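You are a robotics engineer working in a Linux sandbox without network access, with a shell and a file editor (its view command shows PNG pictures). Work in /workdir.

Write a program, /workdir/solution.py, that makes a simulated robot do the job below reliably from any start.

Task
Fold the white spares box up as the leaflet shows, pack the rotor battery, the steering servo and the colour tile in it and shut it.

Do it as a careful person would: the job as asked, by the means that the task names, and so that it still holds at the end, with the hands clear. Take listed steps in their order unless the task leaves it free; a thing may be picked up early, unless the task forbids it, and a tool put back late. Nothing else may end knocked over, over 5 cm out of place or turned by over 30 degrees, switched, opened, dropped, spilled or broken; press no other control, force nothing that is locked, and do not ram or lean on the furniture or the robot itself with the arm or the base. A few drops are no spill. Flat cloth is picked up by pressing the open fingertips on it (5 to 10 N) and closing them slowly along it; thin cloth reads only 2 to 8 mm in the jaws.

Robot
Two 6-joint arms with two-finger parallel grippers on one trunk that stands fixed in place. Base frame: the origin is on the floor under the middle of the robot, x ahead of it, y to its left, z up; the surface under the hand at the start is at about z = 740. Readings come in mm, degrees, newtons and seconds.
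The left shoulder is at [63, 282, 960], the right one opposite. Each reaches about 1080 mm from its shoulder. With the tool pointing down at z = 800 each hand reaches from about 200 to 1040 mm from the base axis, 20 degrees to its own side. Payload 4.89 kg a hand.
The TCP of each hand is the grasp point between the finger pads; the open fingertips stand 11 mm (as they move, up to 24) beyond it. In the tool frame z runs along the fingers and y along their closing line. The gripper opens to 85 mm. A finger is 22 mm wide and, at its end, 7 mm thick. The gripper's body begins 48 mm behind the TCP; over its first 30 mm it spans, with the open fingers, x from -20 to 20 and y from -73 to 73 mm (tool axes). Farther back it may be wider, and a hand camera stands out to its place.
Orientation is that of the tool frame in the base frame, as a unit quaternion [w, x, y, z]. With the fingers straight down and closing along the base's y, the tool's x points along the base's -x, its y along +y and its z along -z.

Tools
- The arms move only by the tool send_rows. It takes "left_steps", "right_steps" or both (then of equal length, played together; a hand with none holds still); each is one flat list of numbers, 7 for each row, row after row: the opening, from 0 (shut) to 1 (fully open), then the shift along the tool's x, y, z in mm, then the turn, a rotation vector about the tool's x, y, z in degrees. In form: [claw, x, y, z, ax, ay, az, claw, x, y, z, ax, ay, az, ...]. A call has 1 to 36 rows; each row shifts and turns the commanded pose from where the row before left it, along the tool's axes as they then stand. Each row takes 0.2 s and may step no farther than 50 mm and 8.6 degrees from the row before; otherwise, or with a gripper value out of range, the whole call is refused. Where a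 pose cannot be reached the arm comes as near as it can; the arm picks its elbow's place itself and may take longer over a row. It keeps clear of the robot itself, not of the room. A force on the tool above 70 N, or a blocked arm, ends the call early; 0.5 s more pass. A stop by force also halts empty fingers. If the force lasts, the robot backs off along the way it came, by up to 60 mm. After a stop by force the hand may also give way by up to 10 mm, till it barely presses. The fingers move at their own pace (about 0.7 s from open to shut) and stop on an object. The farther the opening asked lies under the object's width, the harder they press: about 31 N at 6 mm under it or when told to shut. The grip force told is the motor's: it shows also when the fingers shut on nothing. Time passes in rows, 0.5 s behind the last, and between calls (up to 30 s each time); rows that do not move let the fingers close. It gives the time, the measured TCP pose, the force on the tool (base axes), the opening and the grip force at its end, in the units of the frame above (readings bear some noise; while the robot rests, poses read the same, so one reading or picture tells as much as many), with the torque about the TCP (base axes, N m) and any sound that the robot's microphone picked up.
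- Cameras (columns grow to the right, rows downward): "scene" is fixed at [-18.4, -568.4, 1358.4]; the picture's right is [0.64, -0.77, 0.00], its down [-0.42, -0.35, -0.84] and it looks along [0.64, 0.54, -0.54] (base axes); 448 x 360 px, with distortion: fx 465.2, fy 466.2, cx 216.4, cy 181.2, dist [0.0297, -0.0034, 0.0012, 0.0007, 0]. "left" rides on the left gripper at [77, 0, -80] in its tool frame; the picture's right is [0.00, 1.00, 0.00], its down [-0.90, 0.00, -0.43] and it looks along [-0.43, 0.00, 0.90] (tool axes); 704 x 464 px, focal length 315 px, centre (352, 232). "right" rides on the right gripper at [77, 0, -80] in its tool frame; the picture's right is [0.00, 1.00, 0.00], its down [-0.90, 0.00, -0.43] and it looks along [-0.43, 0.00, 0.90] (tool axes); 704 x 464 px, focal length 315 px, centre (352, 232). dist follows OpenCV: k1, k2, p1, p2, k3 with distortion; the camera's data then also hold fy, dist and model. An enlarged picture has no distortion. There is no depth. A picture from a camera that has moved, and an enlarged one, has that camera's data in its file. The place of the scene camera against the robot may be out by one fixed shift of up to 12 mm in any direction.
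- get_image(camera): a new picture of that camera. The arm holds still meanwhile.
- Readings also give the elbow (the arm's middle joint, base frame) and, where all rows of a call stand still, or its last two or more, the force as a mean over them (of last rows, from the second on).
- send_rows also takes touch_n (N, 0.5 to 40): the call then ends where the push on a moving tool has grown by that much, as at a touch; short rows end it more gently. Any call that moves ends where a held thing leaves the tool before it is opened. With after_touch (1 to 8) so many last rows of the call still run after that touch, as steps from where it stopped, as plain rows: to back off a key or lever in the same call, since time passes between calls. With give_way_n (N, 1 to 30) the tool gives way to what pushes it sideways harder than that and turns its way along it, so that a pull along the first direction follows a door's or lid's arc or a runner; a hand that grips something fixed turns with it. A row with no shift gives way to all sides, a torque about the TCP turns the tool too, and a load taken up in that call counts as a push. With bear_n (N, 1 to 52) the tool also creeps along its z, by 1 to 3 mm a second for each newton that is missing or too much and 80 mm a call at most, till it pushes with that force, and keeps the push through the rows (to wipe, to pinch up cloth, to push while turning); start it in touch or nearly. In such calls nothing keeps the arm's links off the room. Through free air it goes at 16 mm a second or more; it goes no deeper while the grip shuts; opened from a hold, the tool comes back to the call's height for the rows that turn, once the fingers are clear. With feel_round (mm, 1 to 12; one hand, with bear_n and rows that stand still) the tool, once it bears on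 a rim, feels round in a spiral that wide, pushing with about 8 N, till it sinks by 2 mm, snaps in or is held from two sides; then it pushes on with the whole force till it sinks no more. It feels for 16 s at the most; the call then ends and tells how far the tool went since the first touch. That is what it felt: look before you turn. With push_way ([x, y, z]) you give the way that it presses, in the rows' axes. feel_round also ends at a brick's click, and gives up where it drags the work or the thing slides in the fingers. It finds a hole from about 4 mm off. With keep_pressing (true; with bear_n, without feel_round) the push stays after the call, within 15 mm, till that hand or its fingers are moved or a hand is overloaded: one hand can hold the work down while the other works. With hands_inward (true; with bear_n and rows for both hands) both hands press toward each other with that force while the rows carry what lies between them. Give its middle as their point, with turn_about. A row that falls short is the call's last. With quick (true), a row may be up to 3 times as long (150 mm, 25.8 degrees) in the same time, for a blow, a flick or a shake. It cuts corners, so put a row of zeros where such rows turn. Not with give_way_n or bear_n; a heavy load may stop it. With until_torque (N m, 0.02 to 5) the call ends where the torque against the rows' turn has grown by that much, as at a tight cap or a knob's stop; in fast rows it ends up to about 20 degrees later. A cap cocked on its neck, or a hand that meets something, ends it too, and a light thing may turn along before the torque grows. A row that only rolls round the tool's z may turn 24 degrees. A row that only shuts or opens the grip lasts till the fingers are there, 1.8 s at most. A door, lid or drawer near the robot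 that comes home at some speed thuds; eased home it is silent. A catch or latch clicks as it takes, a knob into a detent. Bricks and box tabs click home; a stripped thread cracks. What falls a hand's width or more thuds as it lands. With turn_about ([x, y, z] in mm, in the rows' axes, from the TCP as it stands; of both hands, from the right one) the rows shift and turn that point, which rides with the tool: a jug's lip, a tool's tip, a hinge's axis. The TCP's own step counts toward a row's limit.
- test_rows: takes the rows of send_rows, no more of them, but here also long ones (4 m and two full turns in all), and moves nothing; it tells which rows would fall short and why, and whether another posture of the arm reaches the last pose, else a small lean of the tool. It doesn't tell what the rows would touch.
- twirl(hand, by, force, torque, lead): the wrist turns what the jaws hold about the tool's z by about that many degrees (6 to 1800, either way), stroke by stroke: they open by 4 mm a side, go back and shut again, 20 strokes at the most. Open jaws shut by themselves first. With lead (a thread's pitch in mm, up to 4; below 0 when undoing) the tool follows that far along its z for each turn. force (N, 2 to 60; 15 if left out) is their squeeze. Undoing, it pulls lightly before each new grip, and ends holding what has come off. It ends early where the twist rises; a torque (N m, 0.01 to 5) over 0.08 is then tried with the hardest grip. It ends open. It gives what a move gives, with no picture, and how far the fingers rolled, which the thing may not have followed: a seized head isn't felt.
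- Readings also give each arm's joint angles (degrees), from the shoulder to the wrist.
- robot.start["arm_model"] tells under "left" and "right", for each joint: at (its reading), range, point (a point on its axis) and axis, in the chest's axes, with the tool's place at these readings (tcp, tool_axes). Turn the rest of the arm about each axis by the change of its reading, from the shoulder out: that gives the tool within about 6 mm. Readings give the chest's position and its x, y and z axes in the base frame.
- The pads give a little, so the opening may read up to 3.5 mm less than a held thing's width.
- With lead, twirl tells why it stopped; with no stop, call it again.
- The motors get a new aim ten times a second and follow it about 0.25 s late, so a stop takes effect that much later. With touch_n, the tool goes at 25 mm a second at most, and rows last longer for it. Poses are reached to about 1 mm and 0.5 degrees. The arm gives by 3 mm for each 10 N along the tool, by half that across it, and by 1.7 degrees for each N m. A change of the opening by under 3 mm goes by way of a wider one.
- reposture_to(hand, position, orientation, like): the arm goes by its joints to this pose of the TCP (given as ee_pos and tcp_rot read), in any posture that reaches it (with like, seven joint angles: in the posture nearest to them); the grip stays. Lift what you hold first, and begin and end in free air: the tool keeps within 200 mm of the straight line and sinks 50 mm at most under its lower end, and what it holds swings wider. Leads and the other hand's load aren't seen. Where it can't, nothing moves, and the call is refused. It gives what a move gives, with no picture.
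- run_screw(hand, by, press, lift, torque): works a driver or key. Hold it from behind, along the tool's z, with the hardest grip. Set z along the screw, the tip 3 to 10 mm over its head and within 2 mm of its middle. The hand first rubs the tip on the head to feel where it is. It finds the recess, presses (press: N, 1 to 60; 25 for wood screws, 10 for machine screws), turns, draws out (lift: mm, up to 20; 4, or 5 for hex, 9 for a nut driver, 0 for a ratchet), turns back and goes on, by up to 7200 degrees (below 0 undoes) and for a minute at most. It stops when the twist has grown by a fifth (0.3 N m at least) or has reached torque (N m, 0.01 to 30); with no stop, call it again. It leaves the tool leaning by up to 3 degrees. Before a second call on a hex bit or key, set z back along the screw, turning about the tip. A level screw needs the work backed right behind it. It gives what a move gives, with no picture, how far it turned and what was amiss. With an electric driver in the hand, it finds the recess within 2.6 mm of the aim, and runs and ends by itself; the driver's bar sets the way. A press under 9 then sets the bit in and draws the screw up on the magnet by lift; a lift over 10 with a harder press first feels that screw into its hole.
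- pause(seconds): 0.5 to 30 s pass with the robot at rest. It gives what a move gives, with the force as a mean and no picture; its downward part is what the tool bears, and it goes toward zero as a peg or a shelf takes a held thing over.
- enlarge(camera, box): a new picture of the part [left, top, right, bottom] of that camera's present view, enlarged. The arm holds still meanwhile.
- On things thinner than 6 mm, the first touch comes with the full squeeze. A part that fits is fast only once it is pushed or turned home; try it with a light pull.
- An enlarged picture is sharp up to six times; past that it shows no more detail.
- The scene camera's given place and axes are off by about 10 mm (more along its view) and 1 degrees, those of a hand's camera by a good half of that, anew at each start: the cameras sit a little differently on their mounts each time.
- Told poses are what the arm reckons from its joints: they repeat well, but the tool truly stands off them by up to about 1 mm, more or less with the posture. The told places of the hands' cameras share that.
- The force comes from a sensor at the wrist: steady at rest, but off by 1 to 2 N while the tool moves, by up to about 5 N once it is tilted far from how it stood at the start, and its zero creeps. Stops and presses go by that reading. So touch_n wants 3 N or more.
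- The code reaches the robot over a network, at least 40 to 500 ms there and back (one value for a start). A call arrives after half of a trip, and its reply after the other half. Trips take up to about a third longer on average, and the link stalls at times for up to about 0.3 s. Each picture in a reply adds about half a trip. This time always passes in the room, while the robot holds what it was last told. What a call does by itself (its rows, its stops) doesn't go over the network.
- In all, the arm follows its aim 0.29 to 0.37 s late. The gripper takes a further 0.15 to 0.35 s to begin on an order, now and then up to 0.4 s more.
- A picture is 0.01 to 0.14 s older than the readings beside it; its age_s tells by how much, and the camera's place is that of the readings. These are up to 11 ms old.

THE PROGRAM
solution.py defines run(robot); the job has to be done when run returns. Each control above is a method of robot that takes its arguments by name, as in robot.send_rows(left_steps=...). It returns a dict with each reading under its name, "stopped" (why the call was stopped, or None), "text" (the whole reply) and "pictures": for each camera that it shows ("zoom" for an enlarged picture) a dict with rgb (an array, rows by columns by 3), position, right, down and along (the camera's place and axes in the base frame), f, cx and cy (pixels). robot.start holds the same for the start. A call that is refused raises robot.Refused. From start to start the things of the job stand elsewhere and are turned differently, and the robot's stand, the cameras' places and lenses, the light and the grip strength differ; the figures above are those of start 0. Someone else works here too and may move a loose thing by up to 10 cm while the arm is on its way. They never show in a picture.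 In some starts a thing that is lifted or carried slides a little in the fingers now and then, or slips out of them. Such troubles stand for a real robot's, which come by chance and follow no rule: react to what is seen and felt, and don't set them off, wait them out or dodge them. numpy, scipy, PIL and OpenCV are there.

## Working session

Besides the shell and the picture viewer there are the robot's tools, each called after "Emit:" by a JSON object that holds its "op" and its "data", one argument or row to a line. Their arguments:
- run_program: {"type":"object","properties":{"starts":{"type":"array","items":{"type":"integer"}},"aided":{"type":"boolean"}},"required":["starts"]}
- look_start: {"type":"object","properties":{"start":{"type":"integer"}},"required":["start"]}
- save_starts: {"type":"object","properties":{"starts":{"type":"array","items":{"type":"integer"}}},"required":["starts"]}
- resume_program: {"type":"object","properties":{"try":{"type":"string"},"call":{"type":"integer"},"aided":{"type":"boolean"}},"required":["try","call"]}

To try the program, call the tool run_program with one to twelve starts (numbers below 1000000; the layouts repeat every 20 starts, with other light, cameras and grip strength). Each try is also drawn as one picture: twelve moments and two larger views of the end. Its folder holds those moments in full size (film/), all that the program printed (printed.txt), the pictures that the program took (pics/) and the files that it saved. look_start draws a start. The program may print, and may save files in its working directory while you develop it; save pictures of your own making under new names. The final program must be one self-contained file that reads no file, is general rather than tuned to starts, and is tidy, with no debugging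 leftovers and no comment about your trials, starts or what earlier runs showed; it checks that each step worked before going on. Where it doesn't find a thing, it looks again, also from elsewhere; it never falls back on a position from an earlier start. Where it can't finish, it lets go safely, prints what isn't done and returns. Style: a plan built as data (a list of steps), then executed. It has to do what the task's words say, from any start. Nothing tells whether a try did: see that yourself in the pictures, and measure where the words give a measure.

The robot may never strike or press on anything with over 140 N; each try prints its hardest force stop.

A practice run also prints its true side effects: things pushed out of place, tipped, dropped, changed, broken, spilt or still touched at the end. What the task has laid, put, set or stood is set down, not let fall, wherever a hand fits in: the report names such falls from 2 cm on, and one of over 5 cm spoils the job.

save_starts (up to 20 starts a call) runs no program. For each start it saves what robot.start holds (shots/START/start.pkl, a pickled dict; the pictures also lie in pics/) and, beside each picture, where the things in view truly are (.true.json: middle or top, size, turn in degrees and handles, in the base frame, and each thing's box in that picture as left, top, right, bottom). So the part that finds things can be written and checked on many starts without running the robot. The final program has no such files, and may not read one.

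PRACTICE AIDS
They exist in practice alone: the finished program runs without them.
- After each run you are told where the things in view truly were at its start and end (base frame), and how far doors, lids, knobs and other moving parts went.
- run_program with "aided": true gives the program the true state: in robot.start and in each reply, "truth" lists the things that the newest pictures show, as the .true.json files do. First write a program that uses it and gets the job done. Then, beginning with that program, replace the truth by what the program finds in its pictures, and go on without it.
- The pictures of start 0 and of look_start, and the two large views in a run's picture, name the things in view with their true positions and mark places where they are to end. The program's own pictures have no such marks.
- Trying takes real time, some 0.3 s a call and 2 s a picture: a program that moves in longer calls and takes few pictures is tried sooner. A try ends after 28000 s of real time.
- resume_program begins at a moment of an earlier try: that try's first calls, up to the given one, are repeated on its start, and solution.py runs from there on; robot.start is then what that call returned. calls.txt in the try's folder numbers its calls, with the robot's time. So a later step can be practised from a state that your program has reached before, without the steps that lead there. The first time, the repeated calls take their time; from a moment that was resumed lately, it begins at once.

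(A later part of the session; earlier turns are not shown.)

```bash
cd /workdir; cat src/c_arms.py src/d_job.py
```

```text
# ---------------------------------------------------------------- moving

Pose = namedtuple('Pose', 'place axes claw')
JAW = 85.0
BLADE = 11.0
CAMERA = point(77, 0, -80)
SHOULDERS = {'left': (63, 282), 'right': (63, -282)}


def pointing(yaw=0.0, lean=0.0, toward=V):
    """The tool's axes with the fingers down, turned by yaw, and the hand leaning toward a direction.

    At yaw 0 the jaws close along v and the camera is on the robot's side; at -90 it is toward the front.
    """
    return turn(np.cross(Z, toward), lean) @ turn(Z, yaw) @ np.diag([-1.0, 1.0, -1.0])


def tip_length(claw):
    """How far the fingertips stand beyond the TCP at this opening."""
    return math.sqrt(57.5 ** 2 - (claw * JAW / 2 - 5.6) ** 2) - 33.2


def within_reach(hand, place):
    """Whether the hand can work over this place on the table without stretching the arm out."""
    return math.dist(SHOULDERS[hand], place[:2]) < 740


def angle_between(a, b):
    return math.degrees(Rotation.from_matrix(a.T @ b).magnitude())


class Arms:
    """Turns poses in the base frame into rows, and keeps track of what the hands were last told."""

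    def __init__(self, robot):
        self.robot = robot
        self.readings = dict(robot.start)
        self.aim = {hand: self.measured(hand) for hand in HANDS}

    def call(self, control, **arguments):
        try:
            reply = getattr(self.robot, control)(**arguments)
        except self.robot.Refused as refusal:
            raise Trouble(f'{control} was refused: {refusal}') from refusal
        self.readings.update(reply)
        return reply

    def opening(self, hand):
        return self.readings[hand + '_opening']

    def measured(self, hand):
        w, x, y, z = self.readings[hand + '_tcp_rot']
        return Pose(np.array(self.readings[hand + '_ee_pos'], float), Rotation.from_quat([x, y, z, w]).as_matrix(),
                    float(np.clip(self.opening(hand) / JAW, 0, 1)))

    def take_measured(self, hand):
        self.aim[hand] = self.measured(hand)._replace(claw=self.aim[hand].claw)

    def settle(self, hand):
        """In free air, believes the readings where they differ from what the hand was told."""
        aim, measured = self.aim[hand], self.measured(hand)
        if np.linalg.norm(aim.place - measured.place) > 1.5 or angle_between(aim.axes, measured.axes) > 0.8:
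            self.take_measured(hand)

    def divide(self, legs, mm, degrees):
        """The pose of each moving hand after every row of the legs."""
        now = {hand: self.aim[hand] for hand in HANDS if any(hand in leg for leg in legs)}
        poses = []
        for leg in legs:
            goal = {**now, **leg}
            count = max(1, *(math.ceil(max(np.linalg.norm(goal[h].place - now[h].place) / mm,
                                           angle_between(now[h].axes, goal[h].axes) / degrees) - 1e-6) for h in now))
            for share in np.arange(1, count + 1) / count:
                poses.append({h: Pose(now[h].place + share * (goal[h].place - now[h].place),
                                      now[h].axes @ Rotation.from_rotvec(
                                          share * Rotation.from_matrix(now[h].axes.T @ goal[h].axes).as_rotvec()).as_matrix(),
                                      goal[h].claw) for h in now})
            now = goal
        return poses

    def move(self, legs, mm=30.0, degrees=7.0, may_stop=False, **options):
        """Runs through the legs, each a dict of hand to pose; tells why it stopped early, where it may."""
        poses = self.divide(legs, mm, degrees)
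        for first in range(0, len(poses), 36):
            steps, aim = {hand + '_steps': [] for hand in poses[0]}, dict(self.aim)
            for row in poses[first:first + 36]:
                for hand, pose in row.items():
                    back = aim[hand].axes.T
                    steps[hand + '_steps'] += [float(pose.claw), *(back @ (pose.place - aim[hand].place)).tolist(),
                                               *np.degrees(Rotation.from_matrix(back @ pose.axes).as_rotvec()).tolist()]
                    aim[hand] = pose
            reply = self.call('send_rows', **steps, **options)
            self.aim = aim
            short = 'short' in reply['text']
            if reply['stopped'] or short:
                for hand in HANDS:
                    self.take_measured(hand)
                require(not short, 'a pose was out of reach')
                require(may_stop or 'touch_n' in options, f'the move was stopped: {reply["stopped"]}')
                return reply['stopped']
        return None

    def bear(self, hand, force):
        """Presses straight down with this force and keeps pressing while the other hand works."""
        aim = self.aim[hand]
        self.call('send_rows', **{hand + '_steps': [aim.claw, 0, 0, 0, 0, 0, 0] * 4}, bear_n=force,
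                  keep_pressing=True, push_way=(aim.axes.T @ -Z).tolist())
        self.take_measured(hand)


# ---------------------------------------------------------------- working

Load = namedtuple('Load', 'hand spare grasp')
Hold = namedtuple('Hold', 'hand spot axes worker lookout')
FLOOR_BY_LEFT = Hold('left', point(0, 30), pointing(-90, 22, V), 'right', point(-90, -130, 300))
FLOOR_BY_RIGHT = Hold('right', point(0, -25), pointing(90, 22, -V), 'left', point(-90, 140, 300))
LID_BY_LEFT = Hold('left', point(0, -148), pointing(-90, 22, V), 'right', point(-90, -270, 300))
TRAY_BY_LEFT = Hold('left', point(0, 10), pointing(-90, 25, V), 'right', point(-90, -140, 340))

OVER_TRAY = point(-90, 60, 330)
PARKED = {'left': point(-40, 330, 270), 'right': point(-40, -400, 270)}
SURVEY = {'left': [(point(-100, -20, 330), 0), (point(0, -130, 330), 90), (point(0, 150, 330), -90), (point(-90, 240, 350), 0)],
          'right': [(point(-100, -70, 330), 0), (point(0, 40, 330), -90), (point(0, -270, 330), 90), (point(-90, -320, 350), 0)]}
SEARCH = [point(x, y, 380) for y in (150, -150, 400, -400) for x in (400, 600)]
# Where the closed fingers go down to the table beside the blank.
LANES = np.array([point(*p) for p in ((0, 186), (158, -25), (-158, -25), (147, -203), (-147, -203), (0, -306))])
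LANE_ROOM = 22.0
GRIP_HEIGHT = 6.0
# The room that the flat blank, the tray and the open lid take: (middle, half sizes).
BLANK_OBLONG, TRAY_OBLONG, LID_OBLONG = ((0, -59), (142, 231)), ((0, 0), (96, 68)), ((0, -145), (118, 42))


def beyond_oblong(points, middle, half):
    """How far each point lies outside an oblong in the plane; below zero inside it."""
    beyond = np.abs(points[..., :2] - middle) - half
    return np.linalg.norm(np.maximum(beyond, 0), axis=-1) + np.minimum(beyond.max(-1), 0)


def spare_gap(spare, place, points):
    """How near the nearest of the world points comes to the spare's footprint."""
    return max(0, beyond_oblong(place.local(points), (0, 0), (spare.length / 2 + 3, spare.width / 2 + 3)).min())


def dense_outline():
    ends = np.roll(OUTLINE, -1, 0)
    return np.concatenate([np.linspace(a, b, int(np.linalg.norm(b - a) / 12) + 1, endpoint=False)
                           for a, b in zip(OUTLINE, ends)])


class Job:
    """What is known of the things on the table, and the moves that the steps are made of."""

    def __init__(self, robot):
        self.arms = Arms(robot)
        self.box = Frame(500, 40, 0)
        self.edges = set(BLANK)
        self.mounts = {hand: np.zeros(6) for hand in HANDS}
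        self.level = {hand: 0.0 for hand in HANDS}
        self.table = None
        self.places = {}
        self.headroom = 110.0
        self.curled = False
        self.holding = None
        self.carried = None

    # Fingertip moves in the box frame.

    def pose(self, tip, axes, claw=0.0):
        axes = self.box.axes @ axes
        return Pose(self.box.world(tip) - axes[:, 2] * tip_length(claw), axes, claw)

    def tip(self, hand):
        pose = self.arms.measured(hand)
        return self.box.local(pose.place + pose.axes[:, 2] * tip_length(pose.claw))

    def force(self, hand):
        return np.array(self.arms.readings[hand + '_force']) @ self.box.axes

    def trace(self, hand, tips, axes, claw=0.0, **options):
        return self.arms.move([{hand: self.pose(tip, axes, claw)} for tip in tips], **options)

    def shift(self, hand, by, **options):
        aim = self.arms.aim[hand]
        return self.arms.move([{hand: aim._replace(place=aim.place + self.box.axes @ by)}], **options)

    def grip(self, hand, claw):
        self.arms.move([{hand: self.arms.aim[hand]._replace(claw=claw)}], may_stop=True)

    def wait(self, seconds):
        self.arms.call('pause', seconds=seconds)

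    def rise(self, hand):
        if self.holding and self.holding.hand == hand:
            self.holding = None
        for _ in range(3):
            missing = self.headroom - self.tip(hand)[2]
            if missing < 15 or not self.shift(hand, Z * missing, may_stop=True):
                return self.arms.settle(hand)
        raise Trouble('the hand is caught')

    def fly(self, hand, goal):
        """Brings the hand to a pose over the top of everything."""
        self.rise(hand)
        now = self.arms.aim[hand]
        above = goal._replace(place=at_height(goal.place, max(goal.place[2], TABLE_Z + self.headroom + 24)))
        legs = [above, goal] if above.place[2] > goal.place[2] else [goal]
        yaws = [math.degrees(math.atan2(-pose.axes[1, 0], -pose.axes[0, 0])) for pose in (now, goal)]
        if abs(yaws[0] - yaws[1]) > 150:
            legs.insert(0, Pose((now.place + above.place) / 2, pointing(np.mean(yaws)), goal.claw))
        self.arms.move([{hand: leg} for leg in legs], mm=40, degrees=8.4)

    def travel(self, hand, tip, axes, claw=0.0):
        self.fly(hand, self.pose(tip, axes, claw))

    def park(self, hand):
        self.travel(hand, PARKED[hand], pointing(), 1.0)

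    def touch_down(self, hand, expected, slack=5.0):
        """Lowers the hand till it touches at about the expected height; gives that height, or None if it met nothing."""
        approach = expected + slack - self.tip(hand)[2]
        if approach < -1:
            require(not self.shift(hand, Z * approach, mm=5, touch_n=6), 'something is in the way of the hand')
        if self.shift(hand, Z * (expected - 4.5 - self.tip(hand)[2]), mm=1.5, touch_n=3):
            return self.tip(hand)[2]
        return None

    # Looking.

    def snap(self, hand):
        return View(self.arms.call('get_image', camera=hand)['pictures'][hand], self.mounts[hand])

    def look(self, hand, camera, yaw=0.0):
        axes = self.box.axes @ pointing(yaw)
        self.fly(hand, Pose(self.box.world(camera) - axes @ CAMERA, axes, 1.0))
        return self.snap(hand)

    def spot_box(self, view):
        """Notes the box's pose if the view shows it; gives how far that is from where it was thought to be."""
        near, _ = match_box(view, self.box, self.edges, 6, 2)
        wide, elsewhere = match_box(view, self.box, self.edges, 135, 40)
        found = fit_box([view], elsewhere if wide > 1.4 * near else self.box, self.edges)
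        if not found:
            return None
        moved, self.box = found.gap(self.box), found
        return moved

    def relocate(self, hand, camera):
        """Measures the box's pose anew, wherever it has got to; gives the view."""
        for aside in (0 * U, 40 * Z + 30 * U, 80 * Z - 20 * U, 100 * Z):
            view = self.look(hand, camera + aside)
            moved = self.spot_box(view)
            if moved is not None and moved < 25:
                return view
        raise Trouble('the box was not to be seen')

    def spot_spare(self, spare, view, around=None, span=450, bottom=0.0):
        """Notes and gives the spare's place if the view shows it."""
        for mark in spare.marks:
            place = find_mark(view, mark, around or self.box, span, bottom)
            if place and (mark is spare.marks[0] or self.clear_of_others(spare, place)):
                self.places[spare] = place
                return place
        return None

    def clear_of_others(self, spare, place):
        off_leaflet = self.table is None or self.table.read(self.table.clear, place.origin) > 10
        on_table = self.table is None or self.table.read(self.table.inside, place.origin) > 0
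        return off_leaflet and on_table and all(spare_gap(other, there, place.origin) > 5
                                                for other, there in self.places.items() if other != spare)

    def hand_for(self, place):
        return 'left' if self.box.local(place.origin)[1] > -90 else 'right'

    def make_way(self, hand):
        """Moves the other hand aside, unless it is holding the box."""
        other = HANDS[hand == 'left']
        if not self.holding and np.linalg.norm(self.tip(other) - PARKED[other]) > 60:
            self.park(other)

    def keep_off(self, hand, camera):
        """Moves this hand to its own side if the other is to look from a place near it."""
        side = 1 if hand == 'left' else -1
        if side * (self.tip(hand)[1] - camera[1]) < 230:
            self.travel(hand, point(0, camera[1] + 240 * side, 200), pointing(), 0.6)

    def find_spare(self, spare):
        """Looks at the spare from straight above, searching the table if it has gone; gives its place."""
        lookouts = [BASE.world(camera) for camera in SEARCH]
        known = self.places.get(spare)
        for _ in range(len(lookouts) + 4):
            require(known or lookouts, f'the {spare.name} was not to be seen')
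            over = known or Frame(*lookouts[0][:2], 0)
            hand = self.hand_for(over)
            self.make_way(hand)
            camera = at_height(self.box.local(over.origin), self.headroom + 120) if known else self.box.local(lookouts.pop(0))
            view = self.look(hand, camera - 15 * U)
            place = self.spot_spare(spare, view, over, 300)
            if place and known and np.linalg.norm(place.origin - known.origin) < 35:
                return place
            known = place
        raise Trouble(f'the {spare.name} does not lie still')

    # Holding the card down.

    def pin(self, hold):
        self.travel(hold.hand, at_height(hold.spot, 62), hold.axes, 0.6)
        require(self.touch_down(hold.hand, CARD + 4, 6) is not None, 'the holding hand met no card')
        self.arms.bear(hold.hand, 34)
        self.holding = hold

    def hold(self, hold, lane=None):
        """Pins the card with one hand and has the other look at it; clears a lane for that hand's fingers."""
        if self.holding is not hold:
            if self.holding:
                self.rise(self.holding.hand)
            self.keep_off(hold.hand, hold.lookout)
            self.relocate(hold.worker, hold.lookout)
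            self.pin(hold)
        view = self.look(hold.worker, hold.lookout)
        self.spot_box(view)
        require(np.linalg.norm((self.tip(hold.hand) - hold.spot)[:2]) < 14, 'the box has moved from under the hand')
        if lane is not None:
            for spare in SPARES:
                self.spot_spare(spare, view)
                if spare_gap(spare, self.places[spare], self.box.world(lane)) < LANE_ROOM:
                    self.rise(hold.hand)
                    self.set_aside(spare, [self.box])
                    return self.hold(hold, lane)
        return view

    # Folding with the closed fingers as a blade.

    def feel_edge(self, hand, panel, axes, push):
        """Pushes on the panel's edge at table level; gives the panel as felt and the blade's distance from its hinge.

        The distance is None where the edge gives way because it is off the table already.
        """
        foot = at_height(panel.hinge, 0)
        start = foot + panel.out * (panel.length + BLADE + 5)
        self.travel(hand, start + 28 * Z, axes)
        level = self.touch_down(hand, self.level[hand])
        if level is None:
            level = self.level[hand] + 1.0
            self.trace(hand, [start + level * Z], axes)
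        else:
            require(level < 2.2, 'the fingers came down on something beside the card')
            self.level[hand] = level
        radius = panel.length - 2.5
        for _ in range(7):
            self.trace(hand, [foot + panel.out * (radius + BLADE) + (level - 0.4) * Z], axes, mm=2.5)
            force = self.force(hand) @ panel.out
            if force > push - 2:
                offset = (self.tip(hand) - foot) @ panel.out - BLADE - panel.length + 0.06 * force
                return panel._replace(hinge=panel.hinge + offset * panel.out + level * Z), radius - offset
            radius -= np.clip((push - force) / 4.5, 0.5, 2.5)
        return panel._replace(hinge=panel.hinge + level * Z), None

    def prise_up(self, hand, panel, axes):
        """Lifts a flat panel's edge by friction, so that it stays a little off the table; gives the panel as felt."""
        panel, radius = self.feel_edge(hand, panel, axes, 16)
        if radius is not None:
            self.trace(hand, [panel.hinge + radius * panel.along(a) + (BLADE + 1.5 * sind(a)) * panel.out - 1.9 * Z
                              for a in np.linspace(0, 38 if panel.length > 40 else 43, 15)[1:]], axes)
        return panel

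    def swing_over(self, hand, panel, axes, angle, seconds):
        """Gets under a raised panel, swings it to the angle and keeps it there to set the crease."""
        level = panel.hinge[2] - 1.5
        outside = at_height(panel.hinge, level) + panel.out * (panel.length + BLADE + 5)
        self.trace(hand, [self.tip(hand) + 16 * panel.out, outside + 5 * Z, outside + 0.5 * Z], axes, mm=8)

        def blade(a, radius):
            return panel.face(a, radius) + BLADE * panel.out

        rising = [blade(a, panel.length - np.interp(a, [45, 75], [2, 0])) - np.interp(a, [6, 50, 90], [5, 6, 9]) * Z
                  for a in np.linspace(6, 90, 15)]
        rising = [at_height(p, max(p[2], level + 0.5)) for p in rising]
        radius = panel.length - 9
        over = [blade(a, radius) for a in np.linspace(90, angle, int((angle - 90) / 7) + 2)[1:]]
        self.trace(hand, rising + over, axes)
        self.wait(seconds)
        away = blade(70, radius) + 5 * panel.out
        self.trace(hand, over[::-1] + [blade(85, radius), away, at_height(away, self.headroom)], axes)

    def panel_angle(self, view, panel, low=-60, high=130):
        return edge_angle(view, self.box, panel.cut_edge, np.arange(low, high + 0.5))

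    # Handling the spares.

    def grasp_yaw(self, spare, place):
        """The hand's yaw, in the box frame, that leaves most room for fingers, links and camera."""
        period = 90 if spare.length == spare.width else 180

        def cost(yaw):
            hand = Frame(place.x, place.y, self.box.yaw + yaw)
            body = hand.world([point(-95, 0), point(55, 0), point(0, 73), point(0, -73)])
            fingers = hand.world([point(a, b * (spare.width / 2 + 22)) for a in (-11, 0, 11) for b in (-1, 1)])
            finger_room = min(20, np.abs(beyond_oblong(self.box.local(fingers), *TRAY_OBLONG)).min(),
                              *(spare_gap(other, there, fingers) for other, there in self.places.items() if other != spare))
            body_room = min(25, self.table.read(self.table.clear, body).min(),
                            beyond_oblong(self.box.local(body), *LID_OBLONG).min() + 10)
            return abs(yaw) / 90 - (finger_room + body_room) / 5

        yaws = wrap(place.yaw - self.box.yaw, period) + period * np.arange(-2, 3)
        return min(yaws[np.abs(yaws) < 140], key=cost)

    def pick_up(self, spare):
        place = self.find_spare(spare)
        hand, axes = self.hand_for(place), pointing(self.grasp_yaw(spare, place))
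        spot = self.box.local(place.origin)
        packed = beyond_oblong(spot, *TRAY_OBLONG) < 0
        grasp = self.pose(at_height(spot, GRIP_HEIGHT + CARD * packed), axes, spare.width / JAW)
        grasp = grasp._replace(claw=(spare.width + (18 if packed else 28)) / JAW)
        self.fly(hand, grasp._replace(place=grasp.place + 55 * Z))
        view = self.snap(hand)
        again = self.spot_spare(spare, view, place, 250)
        gone = np.linalg.norm(again.origin - place.origin) > 12 if again else table_shows(view, place, (-8, 8), (-8, 8), 15)
        require(not gone, f'the {spare.name} has been moved')
        if self.arms.move([{hand: grasp}], mm=5, touch_n=6):
            require(packed and self.tip(hand)[2] < 30, f'the fingers did not get round the {spare.name}')
            self.shift(hand, 5 * Z)
        self.grip(hand, 0.0)
        if self.arms.opening(hand) < 12:
            self.grip(hand, grasp.claw)
            raise Trouble(f'the fingers missed the {spare.name}')
        self.carried = Load(hand, spare, grasp)

    def carry(self, route, yaw):
        """Takes the held spare along the route, its underside at each point in turn, turning to the yaw on the way."""
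        hand, spare, _ = self.carried
        width = self.arms.opening(hand)
        start = self.arms.aim[hand]
        now = wrap(math.degrees(math.atan2(-start.axes[1, 0], -start.axes[0, 0])) - self.box.yaw)
        yaws = [now, (now + yaw) / 2] + [yaw] * len(route)
        route = [at_height(self.tip(hand), route[0][2]), (at_height(self.tip(hand), route[0][2]) + route[0]) / 2, *route]
        legs = [{hand: self.pose(p + GRIP_HEIGHT * Z, pointing(y), width / JAW)._replace(claw=0.0)} for p, y in zip(route, yaws)]
        stopped = self.arms.move(legs, mm=25, may_stop=True)
        self.check_carried()
        require(not stopped, f'the move with the {spare.name} was stopped: {stopped}')

    def check_carried(self):
        hand, spare, _ = self.carried
        if self.arms.opening(hand) < 12:
            self.carried = None
            self.places[spare] = Frame(*self.arms.measured(hand).place[:2], 0)
            raise Trouble(f'the {spare.name} slipped out of the fingers')

    def set_down(self, floor):
        """Lowers the held spare till it rests, and lets go."""
        hand, spare, _ = self.carried
        try:
            height = self.touch_down(hand, floor + GRIP_HEIGHT - 2, 14)
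        finally:
            self.check_carried()
        require(height is not None, f'the {spare.name} met nothing to rest on')
        self.grip(hand, min(1.0, (self.arms.opening(hand) + 11) / JAW))
        self.carried = None
        self.places[spare] = Frame(*self.arms.measured(hand).place[:2], self.places[spare].yaw)
        self.rise(hand)

    def set_aside(self, spare, boxes):
        """Moves a spare to the nearest free place that is well clear of the blank in each of these poses."""
        self.pick_up(spare)
        here = self.places[spare]
        spots = BASE.world(grid(np.arange(280, 850, 10.0), np.arange(-550, 550, 10.0), 0)).reshape(-1, 3)
        room = [self.table.read(self.table.inside, spots) - 60, self.table.read(self.table.clear, spots) - 105]
        room += [beyond_oblong(box.local(spots), *BLANK_OBLONG) - 80 for box in boxes]
        room += [np.linalg.norm(spots - there.origin, axis=1) - 110 for other, there in self.places.items() if other != spare]
        cost = np.linalg.norm(spots - here.origin, axis=1) + 10 * np.maximum(-np.array(room), 0).sum(0)
        self.carry([at_height(self.box.local(spots[cost.argmin()]), 30)], wrap(here.yaw - self.box.yaw, 180))
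        self.set_down(0.0)
        self.find_spare(spare)

    def recover(self):
        """Gets both hands off the work, and puts a held spare back where it came from."""
        for hand in sorted(HANDS, key=lambda h: bool(self.holding) and self.holding.hand == h):
            self.rise(hand)
        if self.carried:
            hand, _, grasp = self.carried
            self.fly(hand, grasp._replace(place=grasp.place + 60 * Z, claw=0.0))
            self.set_down(0.0)

    def withdraw(self):
        self.recover()
        for hand in HANDS:
            self.park(hand)
```

```bash
cd /workdir; cat src/e_steps.py
```

```text
# ---------------------------------------------------------------- the steps

def search_blank(job):
    """A rough pose of the blank, from the scene camera or else from the hands' cameras."""
    def views():
        yield View(job.arms.call('get_image', camera='scene')['pictures']['scene'])
        for camera in SEARCH[:4]:
            hand = 'left' if camera[1] > 0 else 'right'
            job.make_way(hand)
            yield job.look(hand, job.box.local(BASE.world(camera)))

    for view in views():
        score, guess = match_box(view, Frame(550, 0, 0), BLANK, 320, 50, cell=4.0, aside=9.0)
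        if score > 0.4:
            return guess
    raise Trouble('the blank was not to be seen')


def survey(job):
    """Finds the blank, the spares and the free table, and calibrates the hands' cameras on the blank."""
    job.box = search_blank(job)
    views = []
    for hand in HANDS:
        job.mounts[hand][:] = 0
        job.make_way(hand)
        for camera, yaw in SURVEY[hand]:
            views.append(job.look(hand, camera, yaw))
            if len(views) == 1:
                job.box = match_box(views[0], job.box, BLANK, 130, 20)[1]
    found = fit_box(views, job.box, BLANK, list(job.mounts.values()))
    require(found, 'the pictures of the blank do not agree')
    job.box = found
    for spare in SPARES:
        sightings = [(np.linalg.norm(view.camera()[0] - place.origin), place) for view in views
                     for place in [find_mark(view, spare.marks[0], job.box, 600)] if place]
        if sightings:
            job.places[spare] = min(sightings, key=lambda sighting: sighting[0])[1]
    job.table = TableMap(views, job.box, job.places.values())
    for spare in SPARES:
        if spare not in job.places:
            job.table = TableMap(views, job.box, [*job.places.values(), job.find_spare(spare)])


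def best_place(job):
    """Where the blank lies best: square, on the table and clear of the leaflet; and the spares in the way there."""
    outline, table, here = dense_outline(), job.table, job.box
    middle = here.world((0, -60, 0))

    def fixed_cost(box):
        points = box.world(outline)
        return (4 * max(0, 46 - table.read(table.clear, points).min()) + max(0, 12 - table.read(table.inside, points).min())
                + 2 * max(0, abs(box.yaw) - 6) + 0.2 * max(0, 450 - box.x) + 0.1 * max(0, abs(box.y - 45) - 50)
                + (box is not here) * (20 + 0.1 * box.gap(here)))

    options = [here] + [Frame(middle[0] + dx, middle[1] + dy, yaw).moved(0, 60)
                        for yaw in {*np.arange(-12, 13, 4.0), here.yaw} for dx in np.arange(-90, 91, 6)
                        for dy in np.arange(-90, 91, 15)]
    best = (math.inf, here, [])
    for cost, box in sorted(((fixed_cost(box), box) for box in options), key=lambda option: option[0]):
        if cost >= best[0]:
            break
        swept = np.array([here.toward(box, share).world(outline) for share in np.linspace(0.15, 1, 7)])
        if table.read(table.clear, swept).min() < min(table.read(table.clear, here.world(outline)).min(), 12):
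            continue
        hit = [spare for spare, place in job.places.items()
               if spare_gap(spare, place, box.world(LANES)) < LANE_ROOM + 5
               or box is not here and spare_gap(spare, place, swept) < min(8, spare_gap(spare, place, here.world(outline)))]
        if cost + 30 * len(hit) < best[0]:
            best = (cost + 30 * len(hit), box, hit)
    return best[1:]


def slide_blank(job, goal):
    """Presses on the blank with both hands and draws it toward the goal; it lags behind, as the fingers slip on it."""
    start, axes = job.box, pointing()
    spots = {'left': point(0, 110), 'right': point(0, -205)}
    job.arms.move([{hand: job.pose(at_height(spot, 200), axes, 0.3) for hand, spot in spots.items()}], mm=40)
    for hand, spot in spots.items():
        job.travel(hand, at_height(spot, 28), axes, 0.3)
        height = job.touch_down(hand, CARD)
        require(height is not None and height > 1, 'the hand met no card')
        spots[hand] = at_height(spot, height - 3.5)
    legs = []
    for share in np.linspace(0, 1.25, 6):
        job.box = start.toward(goal, share)
        legs.append({hand: job.pose(spot, axes, 0.3) for hand, spot in spots.items()})
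    job.arms.move(legs, mm=8, degrees=1.5)
    job.arms.move([{hand: job.pose(at_height(spot, job.headroom), axes, 0.3) for hand, spot in spots.items()}])
    job.box = start.toward(goal, 0.8)


def make_room(job):
    """Slides the blank and moves the spares till the fingers have room all round it."""
    for _ in range(6):
        goal, in_the_way = best_place(job)
        for spare in in_the_way:
            job.set_aside(spare, [job.box, goal])
        if goal is job.box:
            return
        slide_blank(job, goal)
        job.make_way('right')
        job.relocate('right', FLOOR_BY_LEFT.lookout + 40 * V + 50 * Z)
    require(job.table.read(job.table.clear, job.box.world(LANES)).min() > 15, 'there is no room for the fingers')


def fold_panel(job, hold, panel, yaw, angle, seconds, least, edges):
    """Folds a panel up from the table and past square, so far that it springs back to no less than the least angle."""
    hand, axes = hold.worker, pointing(yaw)
    job.hold(hold, at_height(panel.hinge, 0) + panel.out * (panel.length + 16))
    felt = job.prise_up(hand, panel, axes)
    job.swing_over(hand, felt, axes, angle, seconds)
    view = job.look(hand, hold.lookout * (0, 1, 1) + (panel.hinge[0] - 15) * U)
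    stands = job.panel_angle(view, panel, 25) or outline_angle(view, job.box, panel.cut_edge, np.arange(25, 90))
    require(stands >= least, f'it stands at only {stands} degrees')
    job.edges -= edges


def fold_ear(job, hold, ear, furthest):
    """Sweeps an ear from outside round past square; the blade rises on the way, to keep the ear off the floor."""
    hand, axes = hold.worker, pointing(0, 12, ear.out)
    job.hold(hold)

    def blade(angle):
        normal = ear.outside(angle)
        return (ear.face(angle, 42) + normal * (BLADE * abs(normal @ axes[:, 0]) + 7.5 * abs(normal @ axes[:, 1]))
                + np.interp(angle, [45, 110], [-6, 6]) * Z)

    job.travel(hand, blade(-70) + 40 * Z, axes)
    job.trace(hand, [blade(-70)] + [blade(a) for a in np.linspace(-60, furthest, 19)], axes)
    job.wait(3)
    back = [at_height(blade(a), blade(furthest)[2]) for a in np.linspace(furthest, 72, 9)]
    job.trace(hand, back + [at_height(back[-1], job.headroom)], axes)
    stands = job.panel_angle(job.hold(hold), ear)
    require(stands is not None and 65 <= stands <= 105, f'it stands at {stands} degrees')


def raise_front(job):
    """Lifts the front wall and the inner wall by the free edge, till they stay off the table."""
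    hand, axes, along = 'left', pointing(-90), FRONT_WALL.along
    job.hold(FLOOR_BY_RIGHT, LANES[0])
    felt, radius = job.feel_edge(hand, FRONT_WALL._replace(length=97.0), axes, 14)
    level = felt.hinge[2] - 1.5

    def blade(wall, fold, reach):
        return felt.hinge + 50.5 * along(wall) + reach * along(wall + fold) + 1.5 * along(wall + fold - 90) + BLADE * V

    if radius is not None:
        job.trace(hand, [blade(np.interp(a, [0, 10, 25], [0, 4, 7]), a, radius - 50.5) - 0.4 * Z
                         for a in np.linspace(0, 56, 13)[1:]], axes)
    outside = at_height(felt.hinge, level) + (felt.length + BLADE + 5) * V
    job.trace(hand, [job.tip(hand) + 26 * V, outside + 8 * Z, outside + 0.5 * Z], axes, mm=10)
    under = [blade(wall, fold, 46.5) - 11 * Z
             for wall, fold in ((0, 15), (3, 25), (7, 33), (13, 37), (20, 39), (28, 40), (36, 40), (43, 40), (50, 40))]
    over = [blade(wall, 40, reach) for wall, reach in ((60, 33), (70, 30), (80, 28), (88, 27))]
    job.trace(hand, [at_height(p, max(p[2], level + 0.5)) for p in under] + over, axes)
    job.wait(2)
    job.trace(hand, over[-2::-1] + [point(0, 150, 85), point(0, 175, 90)], axes)
    view = job.look(hand, FLOOR_BY_RIGHT.lookout)
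    require(table_shows(view, job.box, (-70, 30), (156, 170)), 'the front wall has not come up')
    job.edges -= {'flat front'}


def roll_front(job):
    """Rolls the inner wall over the ears between the open jaws and presses its tabs into their slots."""
    hand, along = 'left', FRONT_WALL.along
    if not job.holding:
        job.make_way('right')
        job.relocate('right', FLOOR_BY_LEFT.lookout)
        job.pin(FLOOR_BY_RIGHT)

    def jaws(contact, heading, opening, lean):
        """The jaws with the inner finger on the inner wall's face, which points along heading."""
        thickness = np.interp(heading + lean, [172, 188], [6, 0])
        tip = contact + thickness * along(heading) + (thickness + opening / 2) * along(-lean)
        return {hand: job.pose(tip, pointing(0, lean, V), opening / JAW)}

    def drawing(wall, fold):
        heading = wall + fold
        return jaws(FRONT_WALL.hinge + FRONT_WALL.length * along(wall) + 6.8 * along(heading - 10)
                    + 31 * along(heading) + 1.5 * along(heading - 90), heading, 52, 17)

    def pivoting(wall, heading):
        """The inner wall turns over the top of the ears while the outer pad backs the front wall."""
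        contact = point(0, 67, 45.3) + 24 * along(heading) + 3 * along(heading - 90)
        return jaws(contact, heading, (FRONT_WALL.face(wall, 0) - contact) @ FRONT_WALL.outside(wall), 90 - wall)

    job.travel(hand, point(0, 195, 90), pointing(0, 17, V), 52 / JAW)
    job.arms.move([drawing(20, 25), drawing(35, 35)])
    wide = ((45, 42), (55, 50), (61, 58), (66, 67), (69, 78), (71, 92))
    tight = ((45, 42), (48, 70), (52, 90), (59, 100), (66, 106))
    job.arms.move([drawing(*way) for way in (tight if job.curled else wide)], mm=6, may_stop=True)
    job.curled = True
    for way in ((73, 183), (75, 200), (77, 215), (80, 230), (84, 245), (88, 258), (90, 270)):
        job.arms.move([pivoting(*way)], mm=6, may_stop=True)
    axes, wall = pointing(), point(0, 68.3, 11)
    for _ in range(4):
        job.trace(hand, [point(0, 61, 20)], axes, 26 / JAW, mm=4, may_stop=True)
        job.trace(hand, [point(0, 59, 5)], axes, 30 / JAW, mm=4, may_stop=True)
        job.trace(hand, [point(0, 64, 7)], axes, 0.0, may_stop=True)
        job.trace(hand, [wall], axes, 0.0, mm=1, may_stop=True)
        if job.arms.opening(hand) < 12:
            break
    else:
        job.grip(hand, 0.6)
        raise Trouble('the inner wall did not come in')
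    for depth in (4, 8, 12):
        job.trace(hand, [wall - depth * Z], axes, mm=1, may_stop=True)
    job.trace(hand, [wall], axes, 0.6, may_stop=True)
    job.travel(hand, at_height(wall, WALL_HEIGHT + 12), axes)
    require(job.touch_down(hand, WALL_HEIGHT) is not None, 'the front wall does not stand')
    job.shift(hand, -14 * Z, mm=1, touch_n=28)
    height = job.tip(hand)[2]
    view = job.look(hand, FLOOR_BY_RIGHT.lookout)
    require(height < WALL_HEIGHT + 1.5 and table_shows(view, job.box, (-70, 30), (82, 115)), 'the tabs are not in their slots')
    job.edges |= {'front rim', 'side rims'}


def flap_edge(wall, lid):
    """The folded flap's cut edge with the back wall and the lid at these angles."""
    hinge, along, inward = lid_panel(wall, lid)
    return hinge + 133 * along + 37.8 * (cosd(100) * along + sind(100) * inward) + np.outer(np.linspace(-65, 10, 40), U)


def back_wall_angle(job, view):
    return edge_angle(view, job.box, lambda wall: flap_edge(wall, SPRUNG_LID), np.arange(-10, 80, 0.5))


def open_lid_angle(job):
    """The lid's angle to the sprung-back wall, or None if the wings hold that wall upright."""
    job.make_way('left')
    view = job.relocate('left', point(-90, -10, 340))
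    if table_shows(view, job.box, (-60, 60), (-108, -92)):
        return None
    return edge_angle(view, job.box, lambda lid: flap_edge(45, lid), np.arange(-15, 65, 0.5)) or SPRUNG_LID


def lift_by_flap(job, hand):
    """Takes the standing flap between the jaws and lifts the lid and the back wall by it, as one straight piece."""
    def grasp(wall, flap, claw, depth=15):
        tip = BACK_WALL.hinge + 180.2 * BACK_WALL.along(wall) + depth * BACK_WALL.along(wall + flap)
        return {hand: job.pose(tip, pointing(0, wall + flap - 90, V), claw)}

    job.fly(hand, grasp(0, 100, 0.35, 55)[hand])
    require(not job.arms.move([grasp(0, 100, 0.35)], mm=5, touch_n=5), 'the jaws did not get round the flap')
    job.arms.move([grasp(0, 100, 0.0)])
    job.arms.move([grasp(wall, 100 - wall / 8, 0.0) for wall in np.linspace(0, 45, 16)[1:]])
    job.wait(2)
    job.arms.move([grasp(wall, 139 - wall, 0.0) for wall in np.linspace(45, 15, 9)[1:]])
    job.arms.move([grasp(15, 124, 0.5)], may_stop=True)
    job.arms.move([grasp(15, 110, 0.5, 70)], may_stop=True)


def raise_back(job):
    """Brings the back wall up square and lets it spring back half way."""
    hand, hold, lean = 'right', TRAY_BY_LEFT, 35
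    stands = back_wall_angle(job, job.hold(hold, point(0, -275)))
    if stands is None or stands < 5:
        lift_by_flap(job, hand)
    job.headroom = 200.0
    axes, shaft = pointing(90, lean, -V), point(0, -sind(lean), cosd(lean))
    corner = BLADE * np.cross(U, shaft)

    def under(angle):
        overlap = np.interp(angle, [6, 25, 55, 90], [12, 20, 24, 50])
        if angle < 90 - lean:
            return BACK_WALL.hinge + 181.7 * BACK_WALL.along(angle) - overlap * shaft + corner
        return BACK_WALL.face(angle, 181.7 - overlap) + corner

    rising = [under(a) for a in np.linspace(10, 90, 21)]
    over = [lid_face(a) + corner for a in (8, 16, 22)]
    job.travel(hand, rising[0] + 30 * shaft - 15 * V, axes)
    job.trace(hand, [rising[0] - 15 * V] + rising + over, axes)
    job.wait(5)
    job.trace(hand, over[::-1] + rising[:7:-1] + [rising[8] - 40 * V], axes)
    stands = back_wall_angle(job, job.hold(hold))
    require(stands is not None and stands > 38, f'the back wall stands at {stands} degrees')


def lid_face(lid):
    """The point near the lid's end, on its outside, with the back wall upright."""
    hinge, along, inward = lid_panel(90, lid)
    return hinge + 112 * along - CARD / 2 * inward


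def look_into_tray(job):
    job.make_way('left')
    job.relocate('left', OVER_TRAY)


def lower_into_tray(job, outward):
    """Lowers the held spare; if it has slid in the fingers and meets a wall or its neighbour, steps away from that."""
    hand = job.carried.hand
    for _ in range(3):
        if not job.shift(hand, (CARD + GRIP_HEIGHT + 12 - job.tip(hand)[2]) * Z, mm=5, touch_n=6):
            break
        job.check_carried()
        on_wall = job.tip(hand)[2] > 40
        job.shift(hand, 6 * Z)
        job.shift(hand, 8 * (-outward if on_wall else outward))
    job.set_down(CARD)


def pack(job, spare):
    """Carries the spare to its place in the tray, over the open lid if need be, and sees that it lies there."""
    if job.holding:
        job.park(job.holding.hand)
    look_into_tray(job)
    job.pick_up(spare)
    hand = job.carried.hand
    height = WALL_HEIGHT + 12
    route = [at_height(spare.spot, height)]
    if job.tip(hand)[1] < -90:
        route = [at_height(job.tip(hand), 180), at_height(spare.spot, 180), *route]
    job.carry(route, spare.yaw)
    lower_into_tray(job, np.sign(spare.spot[0]) * U)
    look_into_tray(job)
    place = job.find_spare(spare)
    off = job.box.local(place.origin)[:2] - spare.spot
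    askew = wrap(place.yaw - job.box.yaw - spare.yaw, 90)
    require(abs(off[0]) < 7 and abs(off[1]) < 20 and abs(askew) < 12, f'the {spare.name} lies off its place')


def tuck_wings(job, lid):
    """Squeezes the wings in between both hands and brings the lid down by them till they are inside the box."""
    sides = dict(zip(HANDS, (FAR, NEAR) if within_reach('left', job.box.world((150, -150, 0))) else (NEAR, FAR)))

    def squeeze(wall, lid, wing, clear=0.0, higher=0.0):
        leg = {}
        for hand, side in sides.items():
            corner = raised_wing(side, wall, lid).face(wing, 22) + clear * side * U + higher * Z
            leg[hand] = job.pose(corner + BLADE * point(side * cosd(9), 0, -sind(9)), pointing(0, 9, side * U))
        return leg

    job.park('left')
    for hand in sorted(HANDS, key=sides.get, reverse=True):
        job.fly(hand, squeeze(45, lid, 50, 25, 90)[hand])
    job.arms.move([squeeze(45, lid, 50, 25)])
    job.arms.move([squeeze(45, lid, wing) for wing in (50, 60, 70, 80, 88, 96)], mm=5)
    way = ((52, 9), (58, 10), (66, 12), (74, 14), (82, 17), (88, 21), (90, 28), (90, 36), (90, 44), (90, 50), (90, 55),
           (90, 60), (90, 64), (90, 68), (90, 71))
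    job.arms.move([squeeze(wall, max(lid, further), 96) for wall, further in way], mm=10)
    job.arms.move([squeeze(90, 71, 96, 20, 5)], mm=4)
    job.arms.move([squeeze(90, 71, 96, 25, 80)])
    for hand in sorted(HANDS, key=sides.get):
        job.park(hand)


def shut_lid(job):
    hand, axes = 'right', pointing(90)
    lid = open_lid_angle(job)
    if lid is not None:
        tuck_wings(job, lid)
        require(open_lid_angle(job) is None, 'the lid has sprung open again')
    job.make_way(hand)
    job.travel(hand, lid_face(60) - BLADE * V + 20 * Z, axes)
    job.trace(hand, [lid_face(a) - BLADE * V for a in (60, 68, 76, 84, 89, 93)], axes, mm=3, touch_n=25)
    job.wait(1)
    job.rise(hand)
    job.wait(5)
    view = job.look(hand, point(-170, 0, 300))
    require(table_shows(view, job.box, (-60, 60), (-125, -100)), 'the back wall is not up')
    require(table_shows(view, job.box, (-60, 60), (95, 112)), 'the flap is outside')
    require(table_shows(view, job.box, (101, 104), (20, 55), 52), 'the lid or its far wing stands proud')
    require(job.panel_angle(view, SIDES[NEAR], 70, 110) is not None, 'the near wing is outside')


Step = namedtuple('Step', 'name action arguments attempts', defaults=((), 3))
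PLAN = [
    Step('find the blank and the spares', survey),
    Step('make room round the blank', make_room),
    Step('fold the far side up', fold_panel, (FLOOR_BY_LEFT, SIDES[FAR], 0, 172, 5, 84, set())),
    Step('fold the near side up', fold_panel, (FLOOR_BY_LEFT, SIDES[NEAR], 0, 172, 5, 84, {'flat sides'})),
    Step('fold the near back ear in', fold_ear, (FLOOR_BY_LEFT, EARS[NEAR, BACK], 158)),
    Step('fold the far back ear in', fold_ear, (FLOOR_BY_LEFT, EARS[FAR, BACK], 158)),
    Step('fold the far front ear in', fold_ear, (FLOOR_BY_RIGHT, EARS[FAR, FRONT], 145)),
    Step('fold the near front ear in', fold_ear, (FLOOR_BY_RIGHT, EARS[NEAR, FRONT], 145)),
    Step('raise the front wall', raise_front),
    Step('roll the inner wall into its slots', roll_front),
    Step('fold the far wing up', fold_panel, (LID_BY_LEFT, WINGS[FAR], 0, 98, 0.5, 35, set())),
    Step('fold the near wing up', fold_panel, (LID_BY_LEFT, WINGS[NEAR], 0, 98, 0.5, 35, {'flat wings'})),
    Step('fold the flap up', fold_panel, (LID_BY_LEFT, FLAP, 90, 172, 5, 90, {'flat flap'})),
    Step('raise the back wall', raise_back),
    Step('pack the rotor battery', pack, (BATTERY,), 6),
    Step('pack the steering servo', pack, (SERVO,), 6),
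    Step('pack the colour tile', pack, (TILE,), 6),
    Step('shut the lid with its wings and flap inside', shut_lid),
]


def attempt(job, step):
    for number in range(step.attempts):
        try:
            if number:
                job.recover()
            step.action(job, *step.arguments)
            return True
        except Trouble as trouble:
            print(f'{step.name}: {trouble}')
    return False


def run(robot):
    job = Job(robot)
    left = list(PLAN)
    while left and attempt(job, left[0]):
        print(f'done: {left.pop(0).name}')
    attempt(job, Step('take the hands away', Job.withdraw))
    if left:
        print('not done: ' + '; '.join(step.name for step in left))
```

```bash
cd /workdir; cat src/z_dbg.py build.py v/t7.py v/x_pack.py v/t2.py; ls runs | tail -20; ls runs/042*
```

```text
# ======== development hooks ========
import pickle, traceback, os
np.set_printoptions(precision=1, suppress=True, linewidth=200)
DBG = dict(truth={}, seen={}, job=None, verbose=False)
_NM={'right side':'RS','left side':'LS','right front ear':'RF','left front ear':'LF','right back ear':'RB','left back ear':'LB','front wall':'FW','wall top':'WT','inner wall':'IW','back wall':'BW','lid':'LID','lid flap':'FL','right lid wing':'RW','left lid wing':'LW'}
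def _changes():
    out=[]
    for k,v in _NM.items():
        t=DBG['truth'].get(k)
        if t and abs(t['now']-DBG['seen'].get(k,0))>1.5: DBG['seen'][k]=t['now']; out.append(f"{v}={t['now']:.0f}")
    return ' '.join(out)
def _boxerr(job):
    t=DBG['truth'].get('box')
    return '' if not t else f"box{job.box.x:.1f},{job.box.y:.1f},{job.box.yaw:.1f} err{np.r_[job.box.local(t['centre'])[:2],wrap(t['yaw']+180-job.box.yaw)]}"
_call=Arms.call
def _call2(self,control,**a):
    r=_call(self,control,**a); DBG['n']=DBG.get('n',0)+1
    for t in r.get('truth') or []: DBG['truth'][t['name'].replace('white spares box','').strip() or 'box']=t
    job=DBG['job']
    heard=[l for l in r['text'].split('\n') if 'heard' in l or 'short' in l]
    hs=[h for h in HANDS if h+'_steps' in a]
    stop=(r.get('stopped') or '')
    if job and (hs or control=='pause'):
        print(f"  #{DBG['n']} t={r['clock']:.0f}",_changes(),*[f"|{h[0]} {job.tip(h)} F{job.force(h)} o{self.opening(h):.0f}"+(f" g{self.readings[h+'_grip_force']:.0f}" if 2<self.opening(h)<45 and self.readings[h+'_grip_force']>3 else '') for h in hs or HANDS],stop[:90],*heard)
    return r
Arms.call=_call2
_div=Arms.divide
def _div2(self,*a):
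    poses=_div(self,*a); job=DBG['job']
    if job: DBG.setdefault('poses',[]).extend((DBG.get('i'),h,job.box.local(p.place),job.box.axes.T@p.axes) for row in poses for h,p in row.items())
    return poses
Arms.divide=_div2
_rel=Job.spot_box
def _rel2(self,view):
    v=_rel(self,view); print('  look','NONE' if v is None else f'{v:.1f}',_boxerr(self),_changes()); return v
Job.spot_box=_rel2
_ea=edge_angle
def edge_angle(*a):
    r=_ea(*a); print('  angle',r); return r
_sp=Job.spot_spare
def _sp2(self,spare,*a,**k):
    p=_sp(self,spare,*a,**k); t=DBG['truth'].get(spare.name)
    if p: print('  spare',spare.name,self.box.local(p.origin)[:2],f'{p.yaw:.0f}','' if not t else f"err {p.local(t['centre'])[:2]} {wrap(t['yaw']-p.yaw,90):.0f}")
    return p
Job.spot_spare=_sp2
_bp=best_place
def best_place(job):
    g,hit=_bp(job); print('  plan',_boxerr(job),'->',f'{g.x:.0f},{g.y:.0f},{g.yaw:.0f}',[s.name for s in hit],{s.name:job.box.local(p.origin)[:2] for s,p in job.places.items()},job.mounts); return g,hit
def _save(job,i):
    st={k:v for k,v in job.__dict__.items() if k!='arms'}
    def pl(f): return (f.x,f.y,f.yaw)
    holds=[FLOOR_BY_LEFT,FLOOR_BY_RIGHT,LID_BY_LEFT,TRAY_BY_LEFT]
    d=dict(i=i,n=DBG.get('n',0),box=pl(job.box),edges=job.edges,mounts=job.mounts,level=job.level,headroom=job.headroom,
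           places={s.name:pl(p) for s,p in job.places.items()},holding=[k for k,h in enumerate(holds) if h is job.holding],
           aim={h:tuple(p) for h,p in job.arms.aim.items()},table=None if job.table is None else (job.table.inside.astype(np.float16),job.table.clear.astype(np.float16)))
    pickle.dump(d,open(f'state{i}.pkl','wb'))
def _load(job,d):
    holds=[FLOOR_BY_LEFT,FLOOR_BY_RIGHT,LID_BY_LEFT,TRAY_BY_LEFT]
    job.box=Frame(*d['box']); job.edges=set(d['edges']); job.mounts=d['mounts']; job.level=d['level']; job.headroom=d['headroom']
    job.places={s:Frame(*d['places'][s.name]) for s in SPARES if s.name in d['places']}
    job.holding=holds[d['holding'][0]] if d['holding'] else None
    job.arms.aim={h:Pose(*p) for h,p in d['aim'].items()}
    job.table=TableMap.__new__(TableMap); job.table.inside,job.table.clear=[t.astype(np.float32) for t in d['table']]; DBG['n']=d['n']
    return d['i']
RESUME=None; STOP=99; TRIES=3; AFTER=lambda job:None
#CONFIG
def run(robot):
    if TRIES!=3: PLAN[:]=[s._replace(attempts=TRIES) for s in PLAN]
    job=DBG['job']=Job(robot); i=0; log=[]
    for t in robot.start.get('truth') or []: DBG['truth'][t['name'].replace('white spares box','').strip() or 'box']=t
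    if RESUME:
        import base64,zlib
        i=_load(job,pickle.loads(zlib.decompress(base64.b64decode(RESUME))))
    AFTER(job)
    while i<min(len(PLAN),STOP):
        _save(job,i); DBG['i']=i; print(f"== {i} {PLAN[i].name} (after call {DBG.get('n',0)})")
        try: ok=attempt(job,PLAN[i])
        except Exception: traceback.print_exc(); print(traceback.format_exc()); ok=False
        if not ok: break
        i+=1
    if i==len(PLAN): attempt(job, Step('take the hands away', Job.withdraw, ()))
    print('END at step',i,{v:round(DBG['truth'][k]['now']) for k,v in _NM.items() if k in DBG['truth']})
    pickle.dump(DBG.get('poses'),open('poses.pkl','wb'))
    open('log.txt','w').write('\n'.join(_LOG))
    _print('\n'.join(l for l in _LOG if not l.startswith(('  ','=='))))
_LOG=[]; _print=print
def print(*a): _LOG.append(' '.join(str(x) for x in a))
"""build.py final | dev [stop=N] [tries=N] [resume=runs/X/stateN.pkl] [extra=file.py]"""
import sys,base64,zlib
parts=['a_base','b_vision','c_arms','d_job','e_steps']
s=''.join(open(f'/workdir/src/{p}.py').read() for p in parts)
if sys.argv[1]=='dev':
    o=dict(a.split('=') for a in sys.argv[2:]); cfg=f"STOP={o.get('stop',99)}; TRIES={o.get('tries',3)}\n"
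    if 'resume' in o:
        import pickle; raw=open(o['resume'],'rb').read(); print('resume after call',pickle.loads(raw)['n'])
        cfg+='RESUME=%r\n'%base64.b64encode(zlib.compress(raw,9))
    if 'extra' in o: cfg+=open(o['extra']).read()+'\n'
    s+=open('/workdir/src/z_dbg.py').read().replace('#CONFIG\n',cfg)
open('/workdir/solution.py','w').write(s); compile(s,'s','exec')
exec(open('v/t2.py').read().split("if __name__")[0])
import pickle,os,collections,multiprocessing as mp
def one(run):
    if not os.path.exists(run+'/state14.pkl'): return []
    d=pickle.load(open(run+'/state14.pkl','rb')); box=Frame(*d['box']); out=[]
    fs=[f for f in sorted(glob.glob(run+'/pics/*.png')) if 'scene' not in f]
    calls=[int(l.split()[0]) for l in open(run+'/calls.txt') if 'get_image' in l]
    fs=[f for f in fs if '/000_' not in f]; calls=calls[len(calls)-len(fs):]
    log=open(run+'/log.txt').read()
    import re
    st={int(a):int(b) for a,b in re.findall(r'== (\d+) .*after call (\d+)',log)}
    for f,c in zip(fs,calls):
        if c<=st[14] or c>st.get(17,999)+3: continue
        v=View(load(f),d['mounts']['left' if 'left' in f else 'right'])
        cam=v.camera()[0]
        for k,s in enumerate(SPARES):
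            tab=Frame(*d['places'][s.name]); inb=box.moved(*s.spot)
            last=max([x for x in calls if x<=st.get(15+k,999)])
            exp,where=(inb,'box') if c>=last or ('26' in run[-2:] and k==0 and c>296) else (tab,'table')
            over=np.linalg.norm((cam-exp.origin)[:2])<45
            res=[find_mark(v,m,box,450) for m in s.marks]
            dist=[None if r is None else np.linalg.norm(r.origin-exp.origin) for r in res]
            out.append((f,s.name,where,over,dist,[None if r is None else box.local(r.origin)[:2] for r in res]))
    return out
if __name__=='__main__':
    runs=sorted(glob.glob('runs/03[679]_*')+glob.glob('runs/04[0-9]_*')) if len(sys.argv)<2 else sys.argv[1:]
    with mp.Pool(4) as p: R=sum(p.map(one,runs),[])
    T=collections.defaultdict(lambda:np.zeros(7,int))
    for f,n,w,over,dist,pos in R:
        ok=[x is not None and x<12 for x in dist]
        if over:
            T[n,w][0]+=1; T[n,w][1]+=any(ok); T[n,w][2:2+len(ok)]+=np.array(ok,int)
            if not any(ok): print('MISS',f,n,w,dist)
        for i,x in enumerate(dist):
            if x is not None and x>=12: print('  far',f[5:],n,w,i,round(x),pos[i].round())
    for k,v in T.items(): print(k,v)
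_carry=Job.carry; _N={}
def _carry2(self,route,yaw):
    sp=self.carried.spare; n=_N[sp.name]=_N.get(sp.name,0)+1
    if sp is SERVO and n==1: route=[p+13*U for p in route]
    if sp is TILE and n==1:
        _carry(self,[p-24*U for p in route],yaw); self.grip(self.carried.hand,1.0); self.grip(self.carried.hand,0.0); self.check_carried()
    if sp is TILE and n==2: route=[p+20*U for p in route]
    _carry(self,route,yaw)
Job.carry=_carry2
import sys,glob,json; sys.path.insert(0,'.')
exec(open('src/a_base.py').read()+open('src/b_vision.py').read())
from rect import load
np.set_printoptions(precision=2,suppress=True,linewidth=170)
def truth(s):
    for t in json.load(open(f'shots/{s%20}/pics/000_scene.true.json'))['things']:
        if t['name']=='white spares box': return Frame(*t['centre'][:2],wrap(t['yaw']+180))
def show(f): return None if f is None else np.array([f.x,f.y,f.yaw])
if __name__=='__main__':
  for s in (22,29,20,27,30):
    fs=[f for f in sorted(glob.glob(f'runs/036_start{s}/pics/*.png')) if 'scene' not in f and '/000' not in f][:8]
    m={h:np.zeros(6) for h in HANDS}
    views=[View(load(f),m['left' if 'left' in f else 'right']) for f in fs]
    sc=View(load(f'runs/036_start{s}/pics/001_scene.png'))
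    score,g=match_box(sc, Frame(550, 0, 0), BLANK, 320, 50, cell=4.0, aside=9.0)
    sc2,g2=match_box(views[0], g, BLANK, 130, 20)
    print(s,show(truth(s)),score,show(g),sc2,show(g2))
    f=fit_box(views,g2,BLANK,list(m.values())); print(show(f),m)
    P,N=edge_points(BLANK)
    for fr in (truth(s),):
        for v,fn in zip(views,fs):
            e=find_edges(v,fr,P,N,4); r=edge_errors(v,fr,*e); a=np.abs(e[2][np.abs(r)<2])
            print('  ',fn[-14:],len(r),(a[:,0]>.8).sum(),(a[:,1]>.8).sum(),np.median(np.abs(r)).round(2), round(v.table_hue,2),round(v.card_hue,2))
037_start58
038_start45
039_start26
039_start27
039_start31
039_start32
039_start33
039_start34
039_start35
039_start37
039_start39
039_start44
039_start58
040_start121
040_start123
040_start125
040_start126
040_start130
041_start58
042_start44
calls.txt
film
film.png
log.txt
pics
poses.pkl
printed.txt
solution.py
state15.pkl
state16.pkl
```

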